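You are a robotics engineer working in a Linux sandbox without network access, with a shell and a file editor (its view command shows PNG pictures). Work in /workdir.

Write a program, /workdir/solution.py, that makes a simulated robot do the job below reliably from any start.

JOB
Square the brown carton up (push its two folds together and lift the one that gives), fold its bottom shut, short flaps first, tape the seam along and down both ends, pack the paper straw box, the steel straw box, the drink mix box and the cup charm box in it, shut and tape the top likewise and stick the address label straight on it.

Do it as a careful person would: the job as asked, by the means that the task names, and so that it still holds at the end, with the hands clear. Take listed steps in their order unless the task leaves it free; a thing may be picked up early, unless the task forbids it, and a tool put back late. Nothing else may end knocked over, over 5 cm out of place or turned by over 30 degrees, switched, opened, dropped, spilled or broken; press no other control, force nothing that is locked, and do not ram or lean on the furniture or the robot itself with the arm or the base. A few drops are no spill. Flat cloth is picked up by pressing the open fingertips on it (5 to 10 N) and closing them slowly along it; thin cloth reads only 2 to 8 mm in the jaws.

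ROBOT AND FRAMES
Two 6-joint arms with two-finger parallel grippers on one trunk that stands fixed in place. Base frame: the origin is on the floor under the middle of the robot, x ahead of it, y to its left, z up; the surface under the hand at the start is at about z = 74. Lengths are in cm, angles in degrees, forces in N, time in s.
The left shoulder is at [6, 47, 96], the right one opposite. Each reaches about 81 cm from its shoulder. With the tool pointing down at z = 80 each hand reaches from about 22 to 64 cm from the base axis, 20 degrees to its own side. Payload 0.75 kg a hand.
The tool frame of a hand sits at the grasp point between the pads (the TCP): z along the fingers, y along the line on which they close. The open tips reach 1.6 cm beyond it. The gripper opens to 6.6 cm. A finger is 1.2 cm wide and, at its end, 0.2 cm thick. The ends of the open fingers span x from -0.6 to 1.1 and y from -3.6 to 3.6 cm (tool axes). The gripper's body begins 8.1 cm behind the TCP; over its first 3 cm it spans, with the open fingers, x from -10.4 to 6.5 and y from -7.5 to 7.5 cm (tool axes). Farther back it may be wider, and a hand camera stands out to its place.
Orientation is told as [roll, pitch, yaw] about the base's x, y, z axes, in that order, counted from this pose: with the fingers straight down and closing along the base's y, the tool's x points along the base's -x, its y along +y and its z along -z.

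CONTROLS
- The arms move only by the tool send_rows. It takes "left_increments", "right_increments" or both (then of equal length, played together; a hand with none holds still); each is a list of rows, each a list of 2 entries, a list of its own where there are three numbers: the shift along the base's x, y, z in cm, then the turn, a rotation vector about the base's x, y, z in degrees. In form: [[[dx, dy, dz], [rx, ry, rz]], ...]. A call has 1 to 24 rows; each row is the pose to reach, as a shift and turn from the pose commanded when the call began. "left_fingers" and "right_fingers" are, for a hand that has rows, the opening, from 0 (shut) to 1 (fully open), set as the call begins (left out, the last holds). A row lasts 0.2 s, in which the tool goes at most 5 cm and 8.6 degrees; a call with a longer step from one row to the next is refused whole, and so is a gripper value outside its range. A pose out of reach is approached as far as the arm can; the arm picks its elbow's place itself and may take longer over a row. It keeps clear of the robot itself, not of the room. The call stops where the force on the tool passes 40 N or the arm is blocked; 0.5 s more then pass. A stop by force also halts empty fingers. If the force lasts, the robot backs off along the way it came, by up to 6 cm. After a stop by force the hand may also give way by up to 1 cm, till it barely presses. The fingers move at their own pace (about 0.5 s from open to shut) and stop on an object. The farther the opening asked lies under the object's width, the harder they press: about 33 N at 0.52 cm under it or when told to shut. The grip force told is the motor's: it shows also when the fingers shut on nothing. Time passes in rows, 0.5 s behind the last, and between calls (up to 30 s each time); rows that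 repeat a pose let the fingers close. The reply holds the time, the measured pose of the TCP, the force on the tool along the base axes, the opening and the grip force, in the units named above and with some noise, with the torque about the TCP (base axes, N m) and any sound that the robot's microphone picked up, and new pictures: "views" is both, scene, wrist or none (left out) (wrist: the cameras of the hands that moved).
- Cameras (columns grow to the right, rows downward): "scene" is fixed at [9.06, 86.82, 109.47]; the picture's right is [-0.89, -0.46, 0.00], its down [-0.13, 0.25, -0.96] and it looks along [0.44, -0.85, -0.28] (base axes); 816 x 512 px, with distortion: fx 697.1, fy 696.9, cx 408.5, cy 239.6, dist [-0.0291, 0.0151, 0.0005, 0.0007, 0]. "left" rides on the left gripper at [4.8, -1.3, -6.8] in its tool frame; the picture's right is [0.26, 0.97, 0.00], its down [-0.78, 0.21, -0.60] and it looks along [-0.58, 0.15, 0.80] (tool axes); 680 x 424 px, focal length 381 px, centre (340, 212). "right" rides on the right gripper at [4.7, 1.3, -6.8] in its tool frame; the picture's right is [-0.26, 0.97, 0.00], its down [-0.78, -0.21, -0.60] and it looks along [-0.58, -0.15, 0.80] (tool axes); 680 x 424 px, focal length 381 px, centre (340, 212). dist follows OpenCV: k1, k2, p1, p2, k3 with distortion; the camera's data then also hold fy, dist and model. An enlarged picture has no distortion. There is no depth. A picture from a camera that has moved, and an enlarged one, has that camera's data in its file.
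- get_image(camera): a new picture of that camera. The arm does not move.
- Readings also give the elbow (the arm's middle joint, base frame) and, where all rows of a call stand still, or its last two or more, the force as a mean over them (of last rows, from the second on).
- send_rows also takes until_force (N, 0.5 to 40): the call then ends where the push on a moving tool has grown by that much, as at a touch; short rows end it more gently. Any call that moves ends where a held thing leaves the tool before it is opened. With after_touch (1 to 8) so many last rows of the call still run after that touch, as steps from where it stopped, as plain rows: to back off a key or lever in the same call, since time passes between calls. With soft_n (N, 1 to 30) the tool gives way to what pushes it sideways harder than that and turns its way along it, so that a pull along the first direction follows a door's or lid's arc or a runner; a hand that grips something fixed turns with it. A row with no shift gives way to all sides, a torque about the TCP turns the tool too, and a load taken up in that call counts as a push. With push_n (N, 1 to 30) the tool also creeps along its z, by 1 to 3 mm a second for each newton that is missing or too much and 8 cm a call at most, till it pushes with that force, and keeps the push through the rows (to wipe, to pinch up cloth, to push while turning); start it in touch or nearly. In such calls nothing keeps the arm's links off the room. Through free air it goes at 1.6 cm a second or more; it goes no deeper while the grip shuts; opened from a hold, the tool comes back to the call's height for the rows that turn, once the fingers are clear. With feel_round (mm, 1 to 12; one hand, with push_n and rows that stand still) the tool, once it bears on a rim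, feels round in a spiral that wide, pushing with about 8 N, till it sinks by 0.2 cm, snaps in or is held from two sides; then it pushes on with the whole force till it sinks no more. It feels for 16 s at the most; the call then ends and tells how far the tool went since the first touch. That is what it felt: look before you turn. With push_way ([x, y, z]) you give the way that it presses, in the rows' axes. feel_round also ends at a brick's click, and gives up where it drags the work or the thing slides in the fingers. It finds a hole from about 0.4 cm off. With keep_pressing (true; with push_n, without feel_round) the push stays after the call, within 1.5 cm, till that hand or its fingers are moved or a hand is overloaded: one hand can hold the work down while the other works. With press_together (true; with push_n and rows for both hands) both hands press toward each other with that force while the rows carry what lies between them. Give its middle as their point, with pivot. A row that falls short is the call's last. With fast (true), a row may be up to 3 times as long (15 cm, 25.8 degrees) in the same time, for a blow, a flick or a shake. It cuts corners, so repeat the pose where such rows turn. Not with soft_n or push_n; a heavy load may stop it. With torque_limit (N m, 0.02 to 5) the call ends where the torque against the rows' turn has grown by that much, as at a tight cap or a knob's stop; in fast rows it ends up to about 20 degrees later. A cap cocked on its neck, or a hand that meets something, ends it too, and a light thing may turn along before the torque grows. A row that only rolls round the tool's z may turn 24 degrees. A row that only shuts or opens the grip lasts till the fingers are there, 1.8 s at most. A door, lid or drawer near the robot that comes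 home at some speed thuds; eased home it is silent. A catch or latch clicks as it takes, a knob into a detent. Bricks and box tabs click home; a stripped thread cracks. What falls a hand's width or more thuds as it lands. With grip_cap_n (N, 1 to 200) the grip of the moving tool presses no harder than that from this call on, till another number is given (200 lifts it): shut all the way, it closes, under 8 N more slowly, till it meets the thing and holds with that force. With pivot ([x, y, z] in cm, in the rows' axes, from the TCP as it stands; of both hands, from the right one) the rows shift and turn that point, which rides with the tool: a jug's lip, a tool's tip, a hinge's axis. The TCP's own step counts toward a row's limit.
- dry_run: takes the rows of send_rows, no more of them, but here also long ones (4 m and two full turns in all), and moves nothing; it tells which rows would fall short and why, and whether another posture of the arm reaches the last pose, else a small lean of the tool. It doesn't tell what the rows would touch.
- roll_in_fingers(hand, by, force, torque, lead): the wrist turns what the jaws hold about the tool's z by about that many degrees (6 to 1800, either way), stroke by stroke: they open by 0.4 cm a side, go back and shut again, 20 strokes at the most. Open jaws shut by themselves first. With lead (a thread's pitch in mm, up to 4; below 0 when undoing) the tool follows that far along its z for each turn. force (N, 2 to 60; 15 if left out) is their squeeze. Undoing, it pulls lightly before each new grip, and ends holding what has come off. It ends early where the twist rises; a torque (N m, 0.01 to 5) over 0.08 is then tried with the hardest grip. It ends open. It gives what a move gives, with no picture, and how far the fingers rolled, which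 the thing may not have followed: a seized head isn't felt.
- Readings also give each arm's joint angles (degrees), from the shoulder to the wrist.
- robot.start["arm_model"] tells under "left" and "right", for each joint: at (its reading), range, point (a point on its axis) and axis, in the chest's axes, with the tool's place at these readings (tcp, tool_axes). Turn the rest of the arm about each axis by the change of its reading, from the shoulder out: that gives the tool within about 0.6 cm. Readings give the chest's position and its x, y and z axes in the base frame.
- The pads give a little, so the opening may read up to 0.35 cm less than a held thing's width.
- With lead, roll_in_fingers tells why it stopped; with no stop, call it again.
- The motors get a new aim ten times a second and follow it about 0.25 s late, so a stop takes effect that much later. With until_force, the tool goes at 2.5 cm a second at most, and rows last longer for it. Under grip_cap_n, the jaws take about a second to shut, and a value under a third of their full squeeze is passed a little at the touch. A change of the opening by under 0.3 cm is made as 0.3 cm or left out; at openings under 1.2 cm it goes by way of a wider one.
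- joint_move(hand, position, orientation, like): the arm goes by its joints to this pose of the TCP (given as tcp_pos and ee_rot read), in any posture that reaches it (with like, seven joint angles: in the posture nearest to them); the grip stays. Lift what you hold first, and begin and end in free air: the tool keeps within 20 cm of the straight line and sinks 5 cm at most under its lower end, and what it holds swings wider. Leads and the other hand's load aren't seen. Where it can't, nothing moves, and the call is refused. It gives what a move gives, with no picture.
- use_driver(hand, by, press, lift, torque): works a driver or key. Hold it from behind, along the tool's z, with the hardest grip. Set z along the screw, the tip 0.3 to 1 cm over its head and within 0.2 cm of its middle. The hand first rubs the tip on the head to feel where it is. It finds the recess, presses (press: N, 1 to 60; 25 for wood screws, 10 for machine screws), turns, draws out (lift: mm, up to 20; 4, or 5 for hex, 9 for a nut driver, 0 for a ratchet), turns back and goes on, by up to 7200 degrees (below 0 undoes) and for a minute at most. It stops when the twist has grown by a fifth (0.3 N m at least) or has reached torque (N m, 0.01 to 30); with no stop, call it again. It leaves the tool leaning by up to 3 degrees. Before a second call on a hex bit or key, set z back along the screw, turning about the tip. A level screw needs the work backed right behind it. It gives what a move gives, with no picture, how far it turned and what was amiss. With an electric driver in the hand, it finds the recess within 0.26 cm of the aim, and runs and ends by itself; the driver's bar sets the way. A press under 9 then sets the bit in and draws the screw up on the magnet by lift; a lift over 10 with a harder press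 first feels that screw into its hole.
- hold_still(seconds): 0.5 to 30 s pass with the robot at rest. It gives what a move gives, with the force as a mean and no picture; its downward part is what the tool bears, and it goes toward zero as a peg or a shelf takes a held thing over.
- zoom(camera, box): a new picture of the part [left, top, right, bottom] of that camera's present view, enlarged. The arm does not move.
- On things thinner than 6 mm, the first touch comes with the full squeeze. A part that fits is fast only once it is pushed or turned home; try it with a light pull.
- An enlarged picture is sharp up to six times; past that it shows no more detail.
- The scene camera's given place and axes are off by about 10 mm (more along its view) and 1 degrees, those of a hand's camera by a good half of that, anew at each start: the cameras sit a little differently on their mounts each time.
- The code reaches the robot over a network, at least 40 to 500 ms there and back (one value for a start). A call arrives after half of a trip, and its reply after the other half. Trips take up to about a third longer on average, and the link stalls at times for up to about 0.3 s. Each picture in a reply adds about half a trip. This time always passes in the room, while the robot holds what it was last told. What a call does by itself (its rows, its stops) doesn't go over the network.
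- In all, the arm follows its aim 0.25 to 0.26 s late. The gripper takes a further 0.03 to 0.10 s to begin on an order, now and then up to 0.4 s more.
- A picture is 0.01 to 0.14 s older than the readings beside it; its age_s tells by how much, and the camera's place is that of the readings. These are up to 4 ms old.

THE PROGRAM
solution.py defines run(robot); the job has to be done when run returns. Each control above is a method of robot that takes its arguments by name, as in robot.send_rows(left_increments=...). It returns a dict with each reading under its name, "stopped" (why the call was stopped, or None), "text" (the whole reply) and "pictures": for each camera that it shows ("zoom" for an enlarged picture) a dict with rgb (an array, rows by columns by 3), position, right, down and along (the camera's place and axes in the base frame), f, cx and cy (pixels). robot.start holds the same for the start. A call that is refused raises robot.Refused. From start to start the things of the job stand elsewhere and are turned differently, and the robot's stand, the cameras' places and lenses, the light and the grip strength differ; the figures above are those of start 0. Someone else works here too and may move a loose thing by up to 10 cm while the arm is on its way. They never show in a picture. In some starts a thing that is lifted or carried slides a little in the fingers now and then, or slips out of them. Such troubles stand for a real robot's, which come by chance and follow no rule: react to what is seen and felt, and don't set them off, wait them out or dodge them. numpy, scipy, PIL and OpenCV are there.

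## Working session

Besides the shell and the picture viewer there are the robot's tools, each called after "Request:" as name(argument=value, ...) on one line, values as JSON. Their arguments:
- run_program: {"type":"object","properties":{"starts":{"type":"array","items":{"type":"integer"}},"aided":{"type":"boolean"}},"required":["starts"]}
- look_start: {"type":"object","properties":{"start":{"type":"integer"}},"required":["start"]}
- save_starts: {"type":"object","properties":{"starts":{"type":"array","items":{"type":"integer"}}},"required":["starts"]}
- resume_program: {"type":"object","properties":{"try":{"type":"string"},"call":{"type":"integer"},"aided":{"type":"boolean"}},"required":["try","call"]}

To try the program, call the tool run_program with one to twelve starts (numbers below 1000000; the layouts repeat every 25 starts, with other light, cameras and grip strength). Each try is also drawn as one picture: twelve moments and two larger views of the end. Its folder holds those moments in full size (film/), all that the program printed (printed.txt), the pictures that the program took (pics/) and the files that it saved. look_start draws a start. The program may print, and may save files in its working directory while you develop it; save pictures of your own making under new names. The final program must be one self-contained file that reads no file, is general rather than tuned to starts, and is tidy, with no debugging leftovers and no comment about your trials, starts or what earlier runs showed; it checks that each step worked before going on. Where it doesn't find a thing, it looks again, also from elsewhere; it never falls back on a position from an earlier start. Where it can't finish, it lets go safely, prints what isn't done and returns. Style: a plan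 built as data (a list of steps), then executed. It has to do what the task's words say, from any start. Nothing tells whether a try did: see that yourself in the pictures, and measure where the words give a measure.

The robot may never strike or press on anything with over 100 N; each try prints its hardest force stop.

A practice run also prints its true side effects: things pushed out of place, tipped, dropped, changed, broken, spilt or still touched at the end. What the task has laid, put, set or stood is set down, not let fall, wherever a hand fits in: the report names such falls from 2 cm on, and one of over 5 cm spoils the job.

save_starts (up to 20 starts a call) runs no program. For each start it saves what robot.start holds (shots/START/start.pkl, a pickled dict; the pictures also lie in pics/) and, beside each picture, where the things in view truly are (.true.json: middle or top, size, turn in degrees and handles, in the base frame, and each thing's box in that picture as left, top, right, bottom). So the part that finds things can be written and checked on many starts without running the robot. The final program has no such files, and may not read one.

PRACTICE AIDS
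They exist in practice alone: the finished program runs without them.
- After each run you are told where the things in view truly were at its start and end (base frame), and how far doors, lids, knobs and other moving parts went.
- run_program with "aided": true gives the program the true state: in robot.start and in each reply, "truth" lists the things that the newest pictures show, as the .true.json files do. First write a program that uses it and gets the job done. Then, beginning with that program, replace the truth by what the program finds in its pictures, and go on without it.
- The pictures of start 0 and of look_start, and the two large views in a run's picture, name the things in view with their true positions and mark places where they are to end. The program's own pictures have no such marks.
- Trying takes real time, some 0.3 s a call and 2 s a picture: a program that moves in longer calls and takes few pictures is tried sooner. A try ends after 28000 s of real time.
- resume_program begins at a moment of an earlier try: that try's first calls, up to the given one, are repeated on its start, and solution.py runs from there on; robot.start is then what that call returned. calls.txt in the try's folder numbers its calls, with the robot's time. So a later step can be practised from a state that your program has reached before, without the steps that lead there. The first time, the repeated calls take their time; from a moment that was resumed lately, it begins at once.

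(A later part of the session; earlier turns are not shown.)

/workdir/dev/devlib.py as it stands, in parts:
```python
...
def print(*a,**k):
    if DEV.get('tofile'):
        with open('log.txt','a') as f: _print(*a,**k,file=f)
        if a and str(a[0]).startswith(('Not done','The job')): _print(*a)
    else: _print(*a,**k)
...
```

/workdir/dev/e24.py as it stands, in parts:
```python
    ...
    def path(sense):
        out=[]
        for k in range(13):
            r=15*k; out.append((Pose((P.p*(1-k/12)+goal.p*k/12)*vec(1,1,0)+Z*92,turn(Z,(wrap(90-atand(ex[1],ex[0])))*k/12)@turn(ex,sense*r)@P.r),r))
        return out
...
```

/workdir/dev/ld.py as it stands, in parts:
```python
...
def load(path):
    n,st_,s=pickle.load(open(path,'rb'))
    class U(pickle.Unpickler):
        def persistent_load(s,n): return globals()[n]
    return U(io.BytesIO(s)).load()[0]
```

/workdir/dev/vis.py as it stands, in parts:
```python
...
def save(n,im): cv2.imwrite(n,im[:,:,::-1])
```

View /workdir/runs/127_start4001/film.png

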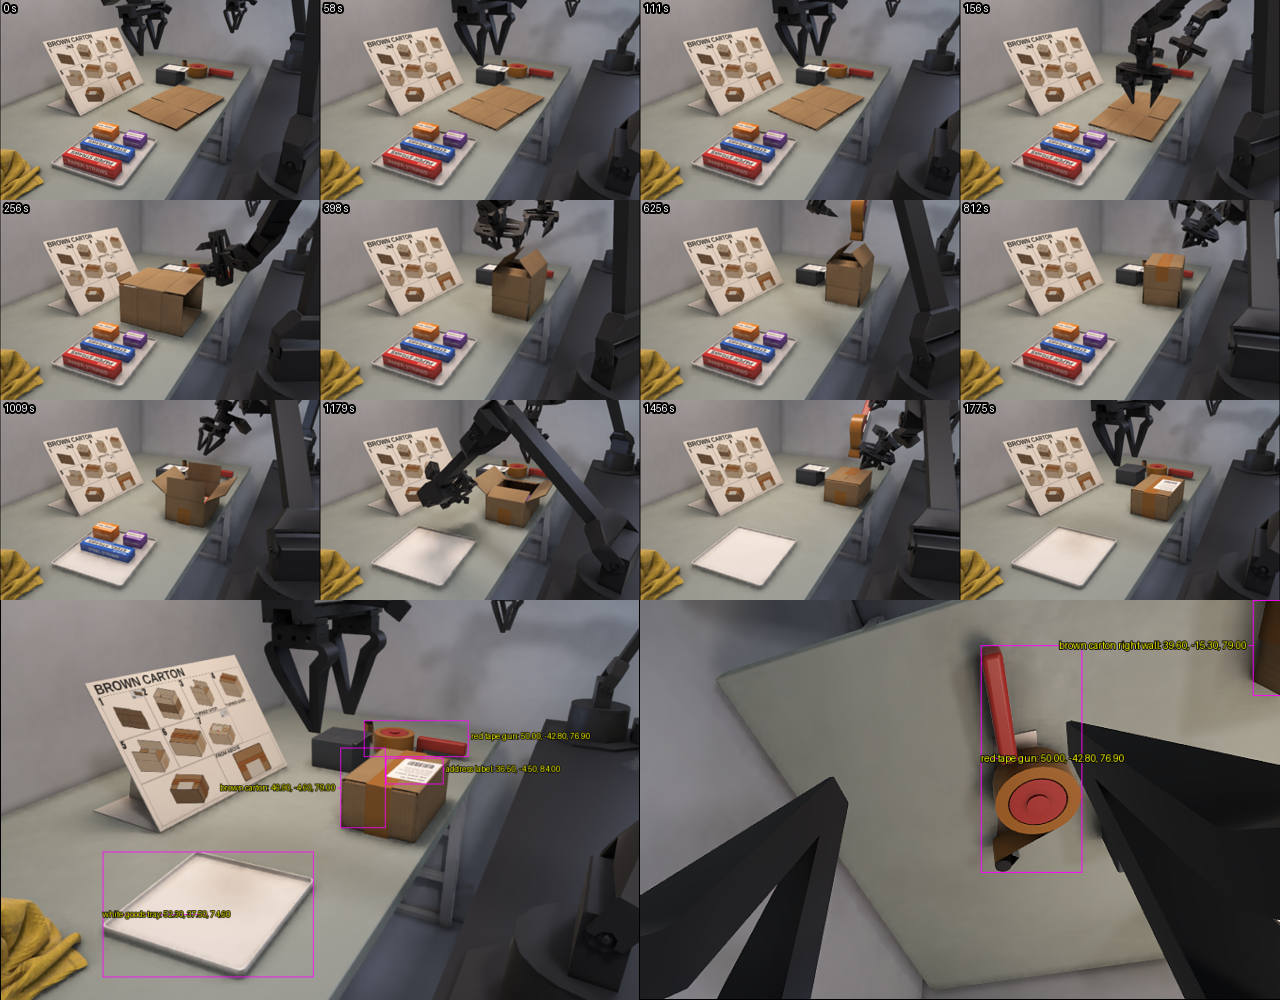

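```bash
cd /workdir && python3 - <<'E'
from PIL import Image, ImageDraw
import glob
ds=sorted(glob.glob('runs/127_*'))
W,H=480,300
m=Image.new('RGB',(W*4,H*3))
for i,d in enumerate(ds):
    f=sorted(glob.glob(d+'/film/11_*'))[0]
    im=Image.open(f).convert('RGB')
    w,h=im.size
    print(d,im.size)
    im=im.resize((W,H),Image.LANCZOS)
    ImageDraw.Draw(im).text((4,4),d[-4:],fill=(255,255,0))
    m.paste(im,(W*(i%4),H*(i//4)))
m.save('end127.png')
E
ls runs/127_start4001/pics | tail -12
```

```text
runs/127_start4001 (640, 400)
runs/127_start4003 (640, 400)
runs/127_start4004 (640, 400)
runs/127_start4006 (640, 400)
runs/127_start4008 (640, 400)
runs/127_start4009 (640, 400)
runs/127_start4011 (640, 400)
runs/127_start4013 (640, 400)
runs/127_start4015 (640, 400)
runs/127_start4017 (640, 400)
runs/127_start4020 (640, 400)
runs/127_start4022 (640, 400)
826_left.json
826_left.png
828_left.json
828_left.png
829_left.json
829_left.png
866_left.json
866_left.png
868_right.json
868_right.png
870_left.json
870_left.png
```

View /workdir/end127.png

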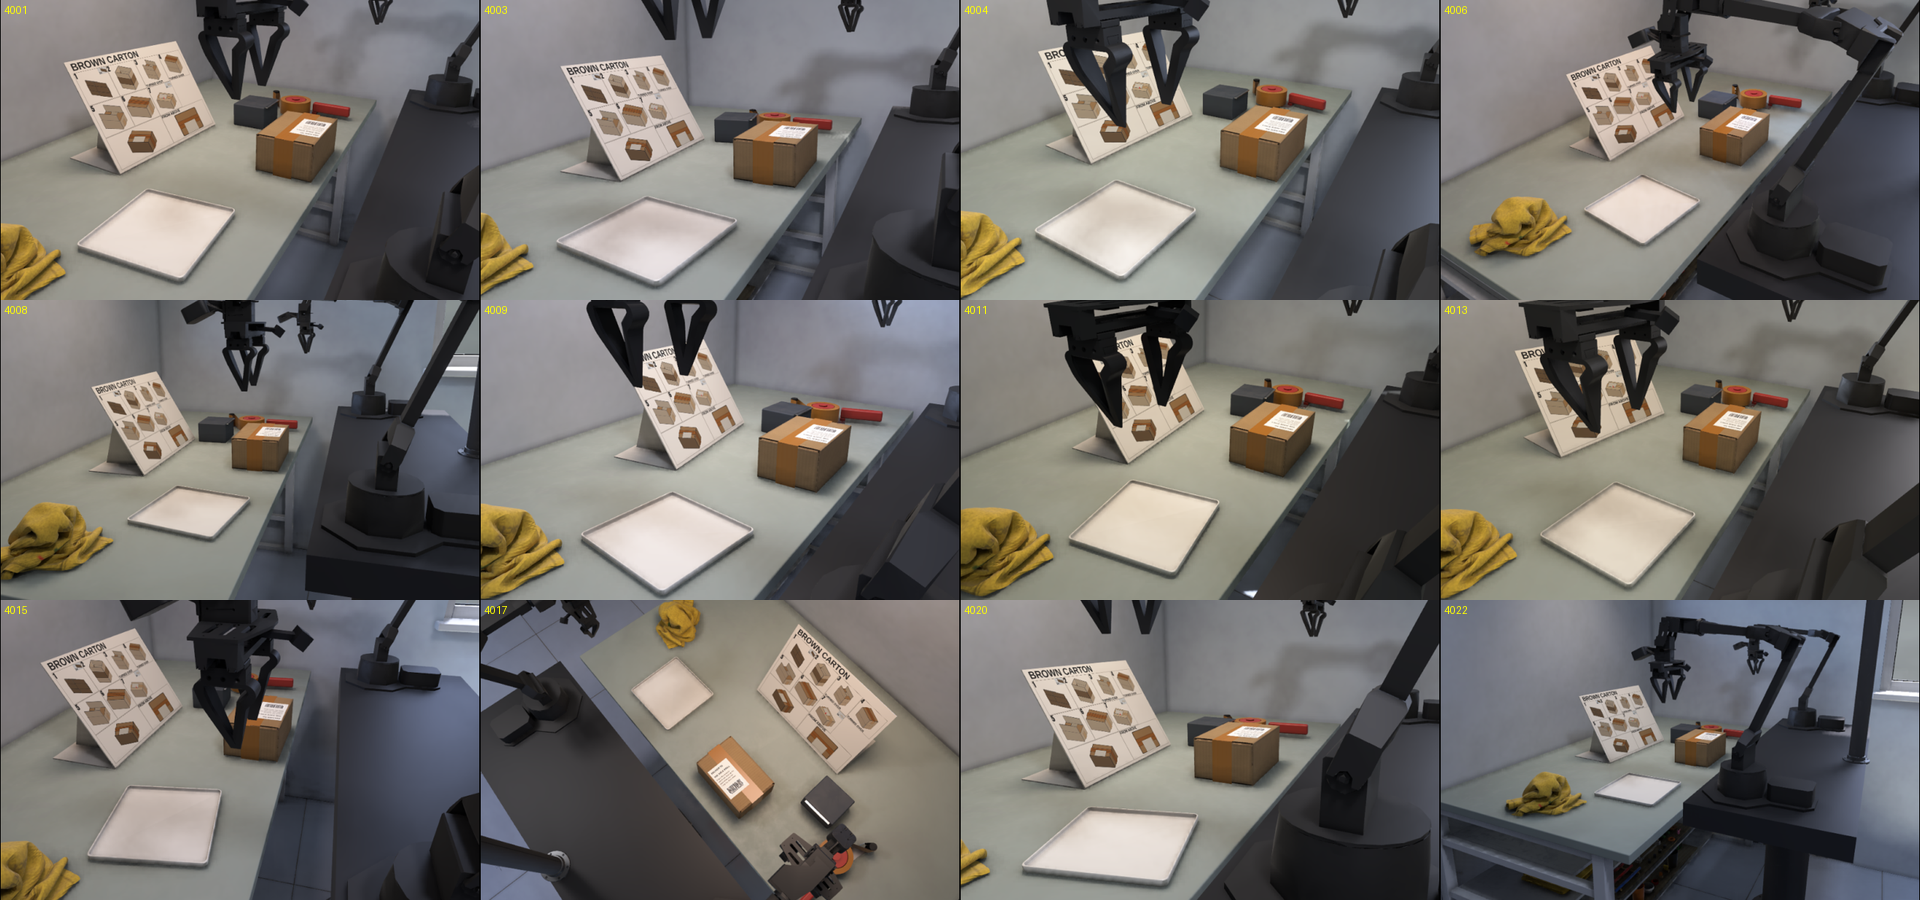

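```bash
cd /workdir && grep -n -i -E "left the tool|thud|stopped" runs/127_start4001/calls.txt runs/127_start4009/calls.txt | cut -c1-260 | head; sed -n 1,3p runs/127_start4001/calls.txt | cut -c1-250; grep -n -A32 "def check_tape" solution.py | cut -c1-150; ls runs/127_start4004/pics/*.png | xargs -n1 basename | tr '\n' ' '
```

```text
1 4.9 s send_rows
2 9.4 s send_rows
3 9.7 s get_image
1632:    def check_tape(self):
1633-        """Look along the seam from both ends: it has to show the tape's colour all the way and down both walls."""
1634-        self.find_carton()
1635-        at = self.carton.upright()
1636-        spots = [(y, TOP, Z) for y in range(-10, 11, 2)] + [(side * END, z, side * Y) for side in (-1, 1) for z in (4, 3, 2)]
1637-        for heading, dip in [(90, 42), (65, 32), (110, 55)]:
1638-            for hand in HANDS:
1639-                view = self.eyes.look(hand, at @ (3 * Z), -SIDE[hand] * heading, dip, 37)
1640-                spots = [spot for spot in spots if not shows_tape(view, at, *spot)]
1641-            if not spots:
1642-                return
1643-        raise Trouble("the tape does not cover the seam and both ends")
1644-
1645-
1646-# ---------------------------------------------------------------- packing
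1647-
1648-# Where each box goes across the carton, the hand's roll, and the box that it lies on. The ends stay low for the flaps.
1649-STOWAGE = {"paper straw box": (-2.7, 9, None), "steel straw box": (2.7, -9, None),
1650-           "drink mix box": (3.2, -12, "steel straw box"), "cup charm box": (-3.0, 10, "paper straw box")}
1651-CARTON_FLOOR = TABLE + 0.72
1652-
1653-
1654-class Packing(Taping):
1655-    """The steps that fill the carton."""
1656-
1657-    def turn_over(self):
1658-        """Lift the carton between the open hands, roll it round its length and set it on its taped bottom.
1659-
1660-        The fingertips hold only while they stand nearly square to the end walls.
1661-        """
1662-        def clamp(at, roll, room=0.0, force=0):
1663-            rolled, tilt = at @ Pose(r=turn(Y, -roll)), np.interp(roll, [0, 50, 130, 180], [9, 0, 0, -4])
1664-            return {hand: Push(rolled @ at_tip(vec(0, side * (END + room), -1.9), lean(-side * Y, 90 - tilt, Z)),
000_left.png 000_right.png 000_scene.png 004_left.png 009_left.png 014_left.png 017_left.png 021_left.png 024_left.png 026_left.png 031_left.png 038_right.png 041_right.png 045_right.png 048_right.png 050_right.png 054_right.png 057_right.png 063_right.png 065_right.png 068_right.png 071_left.png 074_left.png 076_left.png 078_left.png 082_left.png 083_right.png 096_left.png 098_right.png 102_left.png 103_right.png 119_left.png 121_right.png 125_left.png 126_right.png 138_left.png 140_right.png 143_left.png 144_right.png 160_left.png 163_right.png 165_left.png 166_right.png 177_left.png 179_right.png 183_left.png 184_right.png 186_left.png 188_right.png 217_left.png 221_right.png 224_left.png 225_right.png 238_left.png 242_right.png 246_right.png 255_left.png 256_left.png 261_left.png 263_left.png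 267_left.png 295_left.png 298_left.png 299_left.png 302_left.png 304_left.png 307_left.png 355_right.png 357_right.png 359_left.png 362_right.png 364_left.png 366_right.png 369_left.png 370_right.png 382_left.png 385_right.png 388_left.png 389_right.png 406_left.png 409_right.png 411_left.png 412_right.png 424_left.png 427_right.png 429_left.png 430_right.png 441_left.png 443_right.png 445_right.png 447_left.png 454_right.png 462_left.png 464_right.png 467_left.png 474_right.png 482_left.png 484_right.png 487_left.png 494_right.png 503_left.png 505_right.png 508_left.png 514_right.png 522_left.png 526_left.png 527_right.png 536_left.png 538_right.png 542_left.png 543_right.png 573_left.png 577_right.png 583_left.png 584_right.png 592_left.png 594_right.png 596_left.png 597_right.png 610_left.png 612_right.png 615_right.png 625_left.png 626_left.png 629_left.png 631_left.png 634_left.png 661_left.png 663_left.png 664_left.png 667_left.png 669_left.png 673_left.png 720_right.png 722_right.png 724_left.png 726_right.png 728_left.png 730_right.png 733_left.png 734_right.png 747_left.png 749_right.png 752_right.png 756_right.png 765_left.png 767_left.png 768_left.png 807_left.png 809_right.png 811_left.png 
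```

```bash
cd /workdir && sed -n 1,25p solution.py | cut -c1-150; grep -n "#" solution.py | cut -c1-170 | head -80
```

```text
"""Erect a flat carton, tape its bottom, pack four boxes, tape its top and label it.

PLAN, at the end of the file, lists the stages and their steps. Things are found by fitting block models to the
pictures of the hands' cameras, after both arms have been calibrated on the flat carton. Lengths are in cm,
angles in degrees and forces in N, all in the robot's base frame.
"""
import re
from collections import namedtuple
from functools import partial

import cv2
import numpy as np
from scipy import ndimage, optimize
from scipy.spatial.transform import Rotation

# ---------------------------------------------------------------- geometry

X, Y, Z = np.eye(3)
TABLE = 74.0
TOOL_DOWN = np.diag([-1.0, 1.0, -1.0])
HANDS = ("left", "right")


def vec(*values):
    return np.array(values, float)
16:# ---------------------------------------------------------------- geometry
108:# ---------------------------------------------------------------- the arms' kinematics
162:# ---------------------------------------------------------------- moving the arms
164:JOINT_FRICTION = vec(0.23, 0.68, 0.46, 0.18, 0.14, 0.39)  # degrees by which each joint trails its aim
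165:JOINT_SAG = np.array([[0, 0.026, 0.024, 0, 0, 0],  # degrees per cm of lever: of the wrist,
166:                      [0, 0, 0.01, 0.014, 0.02, 0],  # of the hand's length
167:                      [0, 0, 0, 0, 0.28, 0.35]])  # and of the tool's x axis
168:JOINT_GIVE = vec(0.21, 0.21, 0.21, 1.0, 1.0, 1.0)  # degrees per N m
170:TIP = 1.6  # the fingertips reach this far beyond the TCP
171:FLANK = 21  # degrees by which the fingers widen on the side away from the camera
247:        self.error = np.zeros(6)  # true joint angles less the read ones
250:        self.load = None  # the point of the tool at which a held thing weighs, and its weight
299:    right_limit = -66.0  # the hands keep this side of the wall at the table's right end
305:        self.ceiling = TABLE + 10  # the hands travel above this height
329:                for arm in self.arms.values():  # a stop also resets the hand that had no rows
383:            if np.any(arm.obeyed.gap(arm.sent) > vec(1.3, 4.5)):  # the robot's command is not the one on record
427:# ---------------------------------------------------------------- fitting block models to pictures
429:# Hue (degrees in the plane of log colour ratios), its tolerance, and the least strength of each colour.
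432:OVER_PRINT = cv2.getStructuringElement(cv2.MORPH_ELLIPSE, (31, 31))  # bridges the printing on a box
499:        paled = ramp(shade, 0.4, 0.9)  # card in the shade shows less colour and more grain
512:            glow = 0.5 * self.glow * (colour == "orange")  # it has the card's hue, but is brighter
693:    while not roughs or len(roughs) < 48 and seen.max() > 0:  # up to three bars, as other things may have the same colour
705:# ---------------------------------------------------------------- the carton
800:# ---------------------------------------------------------------- the tape gun, the goods and the label
845:# ---------------------------------------------------------------- looking
946:# ---------------------------------------------------------------- keeping track of the things
955:        self.held = None  # the name of what is being carried
956:        self.sent_off = None  # the box that has last been on its way into the carton
957:        self.lost = {}  # for each thing that has slipped out, where that happened
958:        self.hold, self.droop = None, 0.0  # how the gun or the label hangs in the right hand
959:        self.goods = {}  # where the boxes that are not yet packed were last seen
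960:        self.sizes = {name: size for name, (size, _) in GOODS.items()}  # as they lie
1089:# ---------------------------------------------------------------- squaring and folding the carton
1107:            right = at_tip(corner, lean(X, np.interp((at @ corner)[0], [26, 32], [-3, 16]), -Y))  # between the trunk and the feeder
1257:        last = 150 if end == "bottom" else 145  # the goods lie under the top flaps
1287:        rig, order = self.rig, 1 if end == "bottom" else -1  # at the top, the right hand would meet the feeder on the far side
1344:# ---------------------------------------------------------------- taping
1346:END, TOP = LENGTH / 2 + BOARD, HEIGHT / 2 + BOARD / 2  # the carton's outer faces, from its middle
1348:PAD = vec(0.55, 0, 0.8)  # the point of the tool about which a held thing swings
1349:# The roller's way: y and z on the carton, the face's normal, the gun's slant, the force and the room left.
1352:            (9.8, TOP, 90, 17, 0, 0.7), (9.8, TOP, 90, 17, 10), (9.8, TOP, 90, 17, 0, 0.7),  # it hops the edge, lest it drag the carton
1646:# ---------------------------------------------------------------- packing
1648:# Where each box goes across the carton, the hand's roll, and the box that it lies on. The ends stay low for the flaps.
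1737:        room = box.p[1] - self.carton.pose.p[1] - END - 9  # beside the hand's body, which leans away if there is none
1791:# ---------------------------------------------------------------- labelling
1793:LABEL_BITE, LABEL_DIP = 1.5, 20  # how far the fingers reach over the label's end, and how steeply
1794:LABEL_HOLD = at_tip(-0.5 * Y, aim(X, Y))  # the tool in the frame of the pinched end: x along the label, z out of its face
1917:# ---------------------------------------------------------------- the plan
1919:# A stage that goes wrong is begun anew, unless its proof shows it done; its steps pass over what they find done.
1965:        for hand in sorted(HANDS, key=lambda name: -rig.arms[name].goal.p[2]):  # the upper hand first, so that they do not meet
```

```bash
cd /workdir && cat runs/127_start4004/pics/369_left.json | head -c 600; echo; python3 - <<'E'
from PIL import Image, ImageDraw
import glob, json, numpy as np, os
ds=sorted(glob.glob('runs/127_*'))
rows=[]
for d in ds:
    hits=[]
    for f in sorted(glob.glob(d+'/pics/*.json')):
        if 'true' in f or 'scene' in f: continue
        j=json.load(open(f))
        a=j.get('along') or j.get('looks_along') or j.get('forward')
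        if a is None:
            print(j.keys()); raise SystemExit
        a=np.array(a); head=np.degrees(np.arctan2(a[1],a[0])); dip=np.degrees(np.arcsin(-a[2]))
        if abs(abs(head)-90)<9 and abs(dip-42)<7: hits.append(os.path.basename(f)[:-5])
    print(d[-4:],hits)
E
```

```text
{"position": [33.96, 6.64, 102.32], "right": [0.949, 0.2952, -0.1106], "down": [0.1608, -0.1512, 0.9753], "along": [0.2712, -0.9434, -0.1911], "f": 380.6, "cx": 340.0, "cy": 212.0, "age_s": 0.043}
4001 ['008_left', '017_left', '033_right', '302_right', '426_right', '645_right', '789_right']
4003 ['020_left', '365_left', '367_right', '393_left', '394_right', '617_right', '757_left', '759_right']
4004 ['024_left', '031_left', '050_right', '366_right', '728_left', '730_right']
4006 ['008_left', '019_left', '045_right', '360_left', '362_right', '742_left', '744_right']
4008 ['008_left', '015_left', '037_right', '048_right', '381_left', '383_right', '406_right', '597_right', '739_right']
4009 ['008_left', '015_left', '046_right', '050_right', '370_right', '761_left', '763_right']
4011 ['008_left', '033_right', '365_left', '367_right', '585_right', '725_left', '727_right']
4013 ['014_left', '037_right', '047_right', '355_left', '570_right', '705_left']
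4015 ['008_left', '017_left', '040_right', '382_right', '404_left', '445_left', '609_left', '752_right']
4017 ['008_left', '022_left', '042_right', '350_left', '378_right', '494_left', '605_right', '745_left']
4020 ['020_left', '032_right', '362_left', '364_right', '735_left', '737_right']
4022 ['008_left', '019_left', '039_right', '361_left', '384_left', '579_right', '719_left']
```

```bash
cd /workdir && python3 - <<'E'
from PIL import Image, ImageDraw
import glob, json, numpy as np, os
ds=sorted(glob.glob('runs/127_*'))
out={}
for d in ds:
    P=[]
    for f in sorted(glob.glob(d+'/pics/*.json')):
        if 'true' in f or 'scene' in f: continue
        j=json.load(open(f)); a=np.array(j['along']); head=np.degrees(np.arctan2(a[1],a[0])); dip=np.degrees(np.arcsin(-a[2]))
        n,c=os.path.basename(f)[:-5].split('_'); P.append((int(n),c,head,dip))
    pairs=[(a,b) for a,b in zip(P,P[1:]) if a[1]=='left' and b[1]=='right' and abs(a[2]+90)<28 and abs(b[2]-90)<28 and 25<a[3]<60 and 25<b[3]<60 and a[0]>250]
    print(d[-4:],[(a[0],b[0],round(a[2]),round(a[3]),round(b[2]),round(b[3])) for a,b in pairs])
    out[d]=pairs
json.dump(out,open('/tmp/pairs.json','w'))
E
```

```text
4001 [(273, 275, -80, 45, 84, 35), (424, 426, -80, 45, 85, 46), (448, 449, -104, 46, 100, 42), (488, 489, -75, 46, 78, 45), (644, 645, -72, 46, 81, 44), (787, 789, -79, 43, 88, 46)]
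4003 [(365, 367, -82, 39, 82, 45), (393, 394, -99, 42, 93, 43), (433, 434, -80, 44, 79, 42), (616, 617, -75, 44, 84, 41), (643, 645, -65, 48, 62, 43), (757, 759, -82, 37, 82, 46)]
4004 [(364, 366, -81, 46, 95, 47), (388, 389, -105, 46, 106, 41), (429, 430, -78, 48, 74, 47), (583, 584, -73, 48, 80, 47), (728, 730, -81, 43, 96, 46)]
4006 [(360, 362, -82, 42, 95, 49), (384, 385, -101, 44, 106, 44), (424, 425, -78, 45, 75, 47), (596, 597, -74, 45, 79, 47), (742, 744, -82, 40, 97, 48)]
4008 [(377, 379, -74, 51, 73, 51), (381, 383, -88, 49, 83, 48), (405, 406, -102, 45, 96, 45), (446, 447, -74, 44, 80, 43), (596, 597, -71, 44, 83, 43), (737, 739, -79, 41, 84, 48)]
4009 [(368, 370, -80, 43, 85, 39), (391, 392, -103, 43, 104, 47), (432, 433, -76, 44, 75, 45), (612, 613, -74, 44, 77, 45), (761, 763, -82, 37, 85, 39)]
4011 [(365, 367, -81, 42, 92, 47), (389, 390, -102, 43, 100, 43), (430, 431, -77, 44, 78, 46), (584, 585, -74, 44, 83, 45), (725, 727, -84, 35, 88, 47)]
4013 [(355, 357, -86, 45, 97, 52), (378, 379, -104, 41, 108, 48), (418, 419, -80, 49, 77, 47), (569, 570, -74, 50, 83, 47), (705, 707, -91, 40, 94, 52)]
4015 [(375, 378, -69, 51, 77, 51), (380, 382, -82, 50, 87, 48), (404, 405, -94, 48, 103, 45), (445, 446, -83, 46, 76, 45), (609, 610, -81, 46, 78, 44), (750, 752, -81, 39, 85, 36)]
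4017 [(350, 352, -84, 42, 83, 34), (377, 378, -101, 43, 99, 42), (414, 415, -79, 46, 77, 43), (604, 605, -74, 47, 82, 42), (745, 747, -84, 40, 82, 34)]
4020 [(362, 364, -81, 42, 87, 48), (386, 387, -101, 45, 103, 45), (427, 428, -79, 46, 75, 45), (584, 585, -77, 46, 78, 45), (735, 737, -82, 40, 90, 48)]
4022 [(361, 363, -83, 39, 91, 49), (384, 385, -98, 40, 104, 45), (423, 424, -77, 42, 77, 47), (578, 579, -71, 42, 84, 47), (719, 721, -82, 39, 91, 49)]
```

```bash
cd /workdir && python3 - <<'E'
from PIL import Image, ImageDraw
import json
out=json.load(open('/tmp/pairs.json'))
bottom={'4001':424,'4003':365,'4004':364,'4006':360,'4008':381,'4009':368,'4011':365,'4013':355,'4015':380,'4017':350,'4020':362,'4022':361}
W,H=240,240
m=Image.new('RGB',(W*8,H*6))
for i,(d,pairs) in enumerate(out.items()):
    b=[p for p in pairs if p[0][0]==bottom[d[-4:]]][0]; t=pairs[-1]
    for k,(p,lab) in enumerate([(b[0],'bottom'),(b[1],'bottom'),(t[0],'top'),(t[1],'top')]):
        im=Image.open(f'{d}/pics/{p[0]:03d}_{p[1]}.png').convert('RGB').crop((160,0,520,360)).resize((W,H),Image.LANCZOS)
        ImageDraw.Draw(im).text((4,4),f'{d[-4:]} {lab} {p[1]}',fill=(255,255,0))
        m.paste(im,(W*((i%2)*4+k),H*(i//2)))
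m.save('tape127.png')
E
```

```text
(no output)
```

View /workdir/tape127.png

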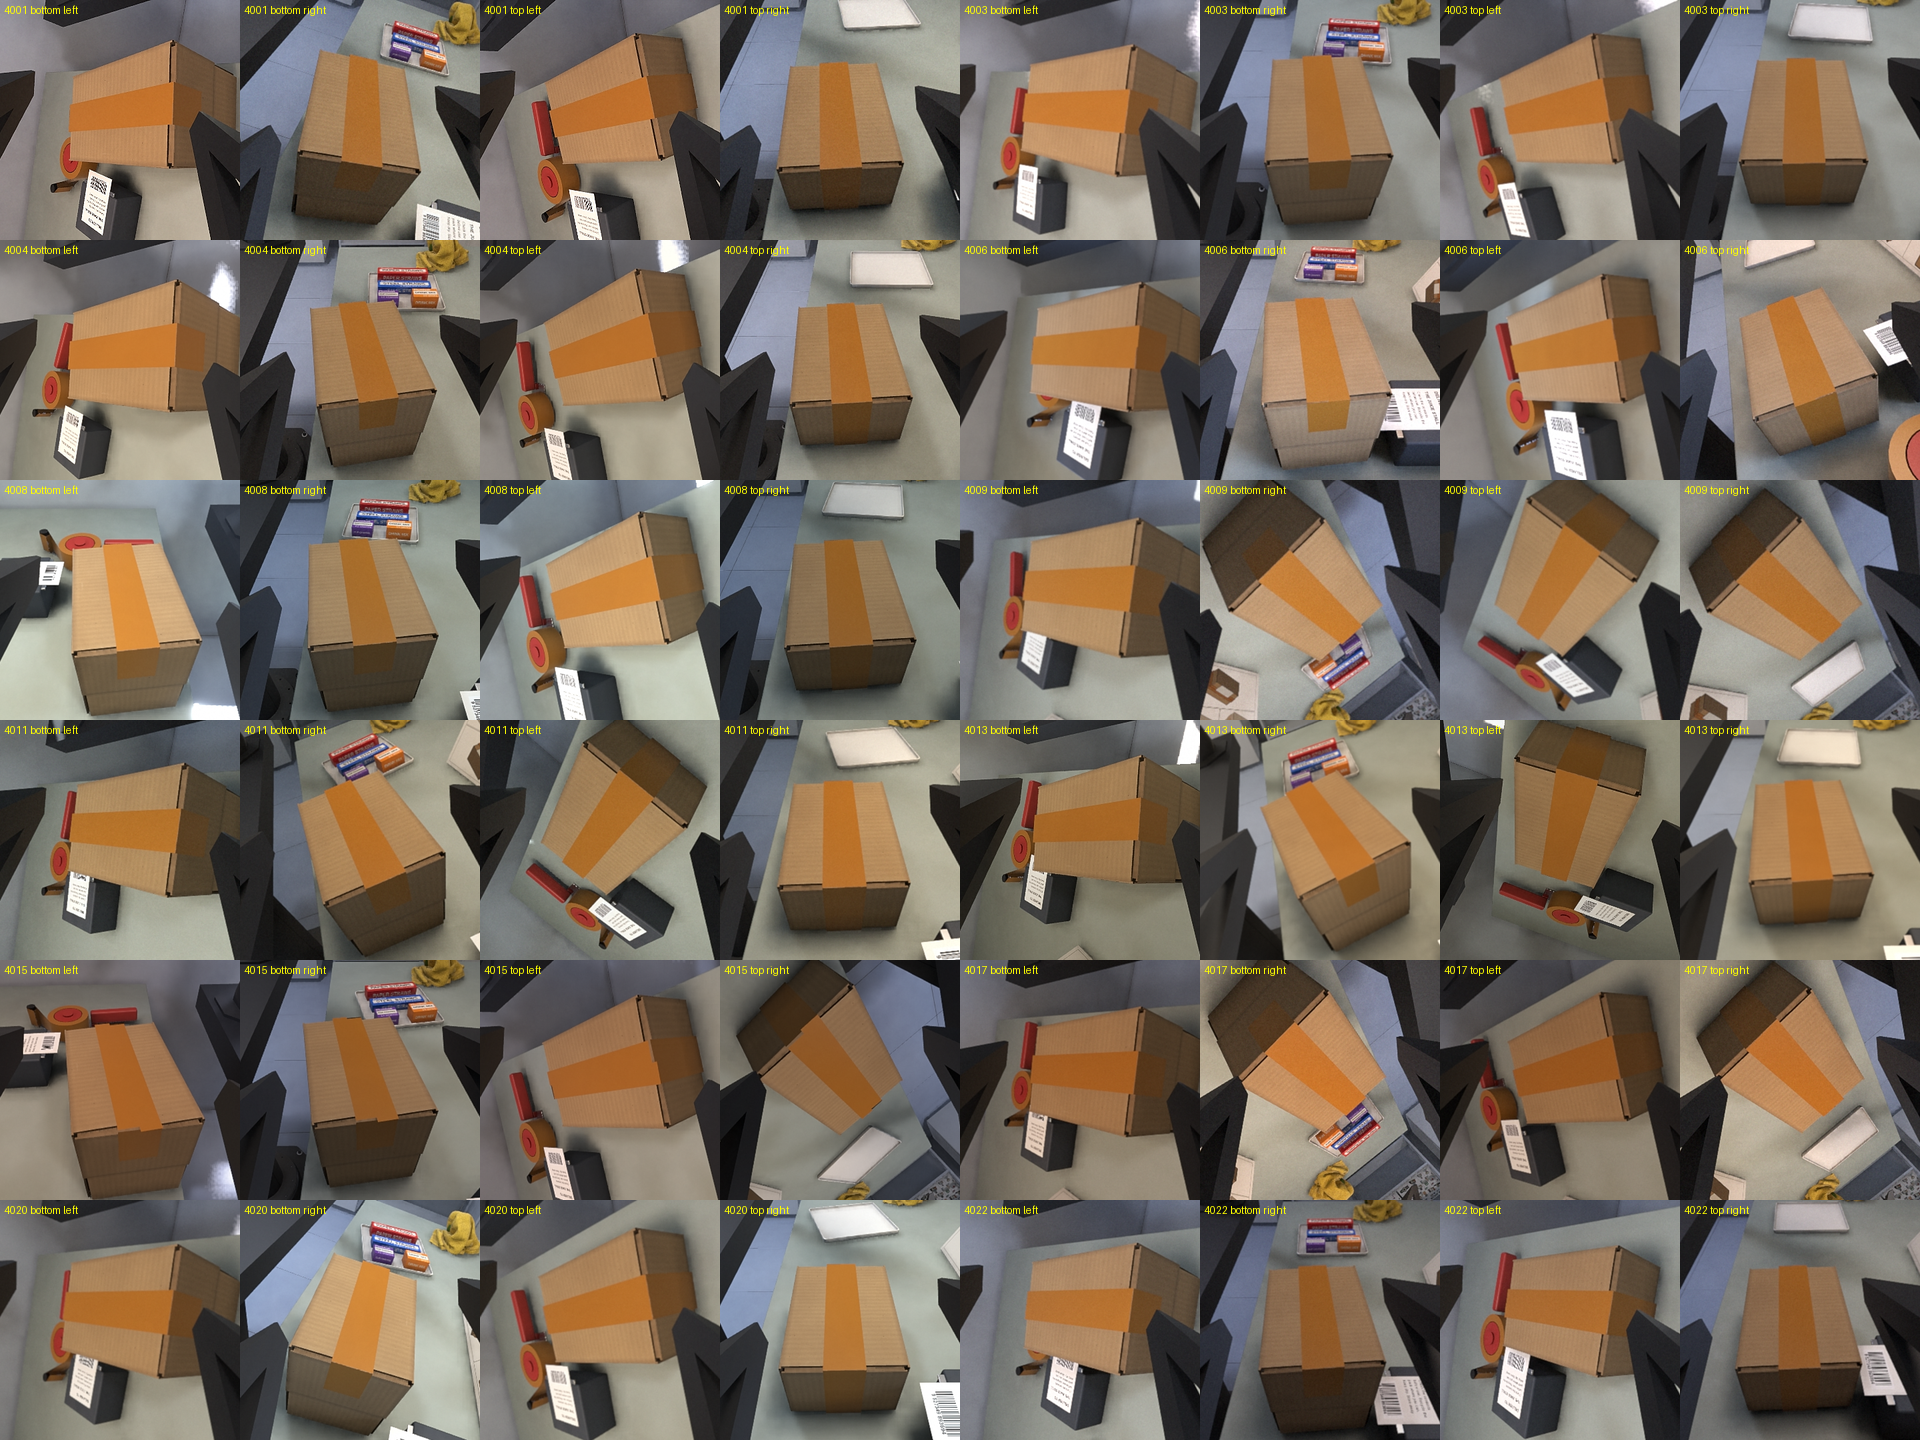

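```bash
cd /workdir && python3 - <<'E'
from PIL import Image, ImageDraw
import glob, os
def pick(d,lo,hi):
    return [f for f in sorted(glob.glob(d+'/pics/*.png')) if lo<=int(os.path.basename(f)[:3])<=hi]
a=pick('runs/127_start4001',240,312); b=pick('runs/127_start4009',470,535)
print([os.path.basename(f) for f in a]); print([os.path.basename(f) for f in b])
fs=a[:18]+b[:18]
W,H=320,200
m=Image.new('RGB',(W*6,H*((len(fs)+5)//6)))
for i,f in enumerate(fs):
    im=Image.open(f).convert('RGB').resize((W,H),Image.LANCZOS)
    ImageDraw.Draw(im).text((4,4),f[14:18]+' '+os.path.basename(f),fill=(255,255,0))
    m.paste(im,(W*(i%6),H*(i//6)))
m.save('slip127.png')
E
```

```text
['241_left.png', '243_right.png', '247_right.png', '263_left.png', '265_right.png', '267_left.png', '269_right.png', '273_left.png', '275_right.png', '277_left.png', '279_right.png', '282_left.png', '285_right.png', '289_right.png', '291_right.png', '294_right.png', '298_right.png', '302_right.png', '306_right.png']
['471_left.png', '486_left.png', '488_right.png', '490_right.png', '492_left.png', '494_left.png', '502_right.png', '511_left.png', '513_right.png', '516_left.png', '523_right.png', '532_left.png', '534_right.png']
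```

View /workdir/slip127.png

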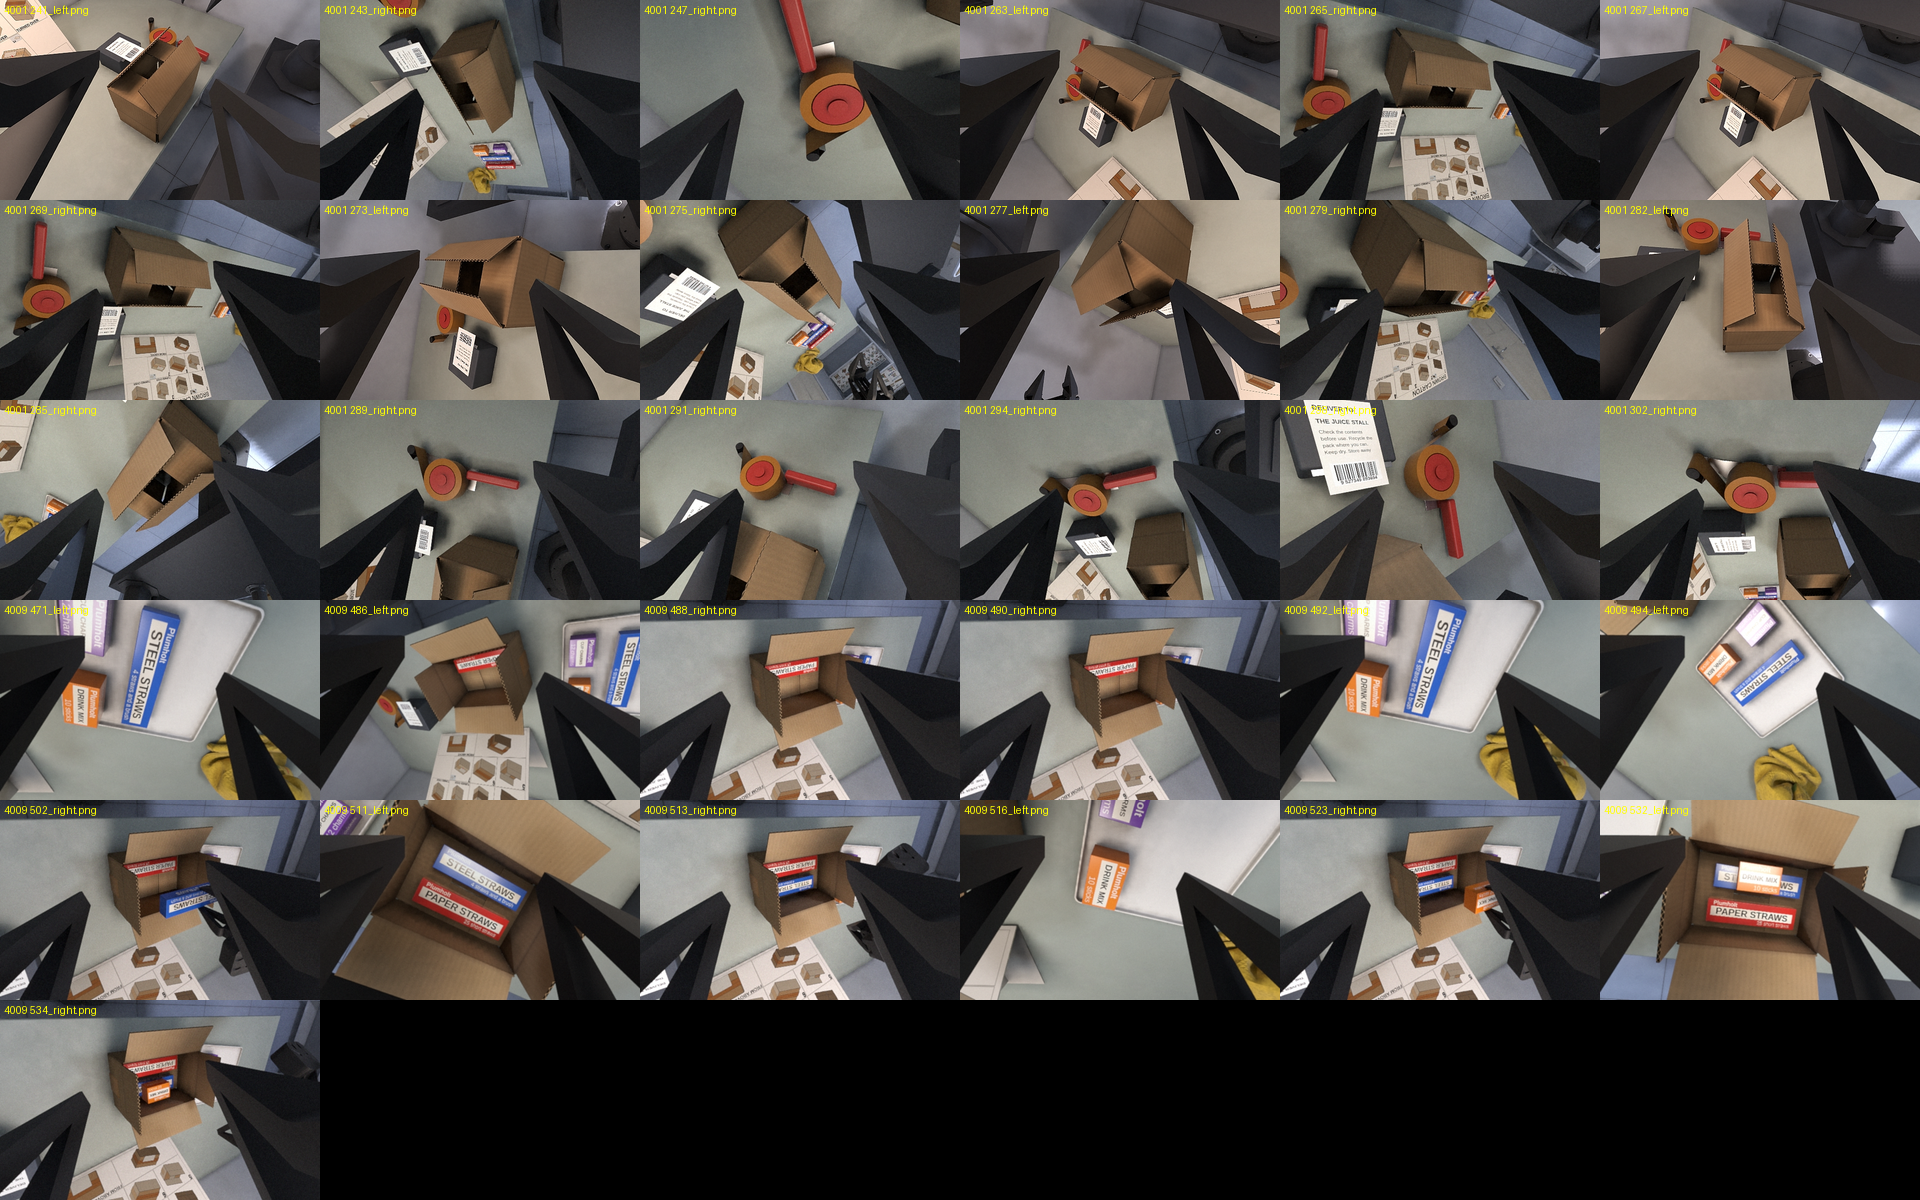

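```bash
cd /workdir && for d in runs/127_*; do cmp solution.py $d/solution.py || echo differs $d; done; for r in 112 117 120; do for d in runs/${r}_*; do t=$(tail -1 $d/printed.txt); [ "$t" = "The job is done." ] || { echo "== $d"; grep "^  " $d/printed.txt | cut -c1-140 | uniq | head -5; echo "$t" | cut -c1-200; }; done; done
```

```text
== runs/117_start2005
  a move was stopped: stopped in row 11 (right hand): the held thing left the tool; the commanded pose is now the measured one
  the paper straw box is not between the fingers
  the paper straw box is not seen in the carton
  the paper straw box is not between the fingers
  the paper straw box is not seen in the carton
Not done: pack the paper straw box; pack the steel straw box; pack the drink mix box; pack the cup charm box; fold the top shut; tape the top; have the gun back in its place after the top; stick the l
== runs/120_start3018
  a move was stopped: stopped in row 21 (right hand): the held thing left the tool; the commanded pose is now the measured one
  a move was stopped: stopped in row 10 (left hand): the force on the tool passed its limit at 40 N (the readings are from after the stop) (
  a move was stopped: stopped in row 6 (left hand): the force on the tool passed its limit at 40 N (the readings are from after the stop); t
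  the tape does not cover the seam and both ends
  the tape gun has slipped out and was not found
Not done: tape the bottom; have the gun back in its place after the bottom; turn it over; spread its top flaps; pack the paper straw box; pack the steel straw box; pack the drink mix box; pack the cup
```

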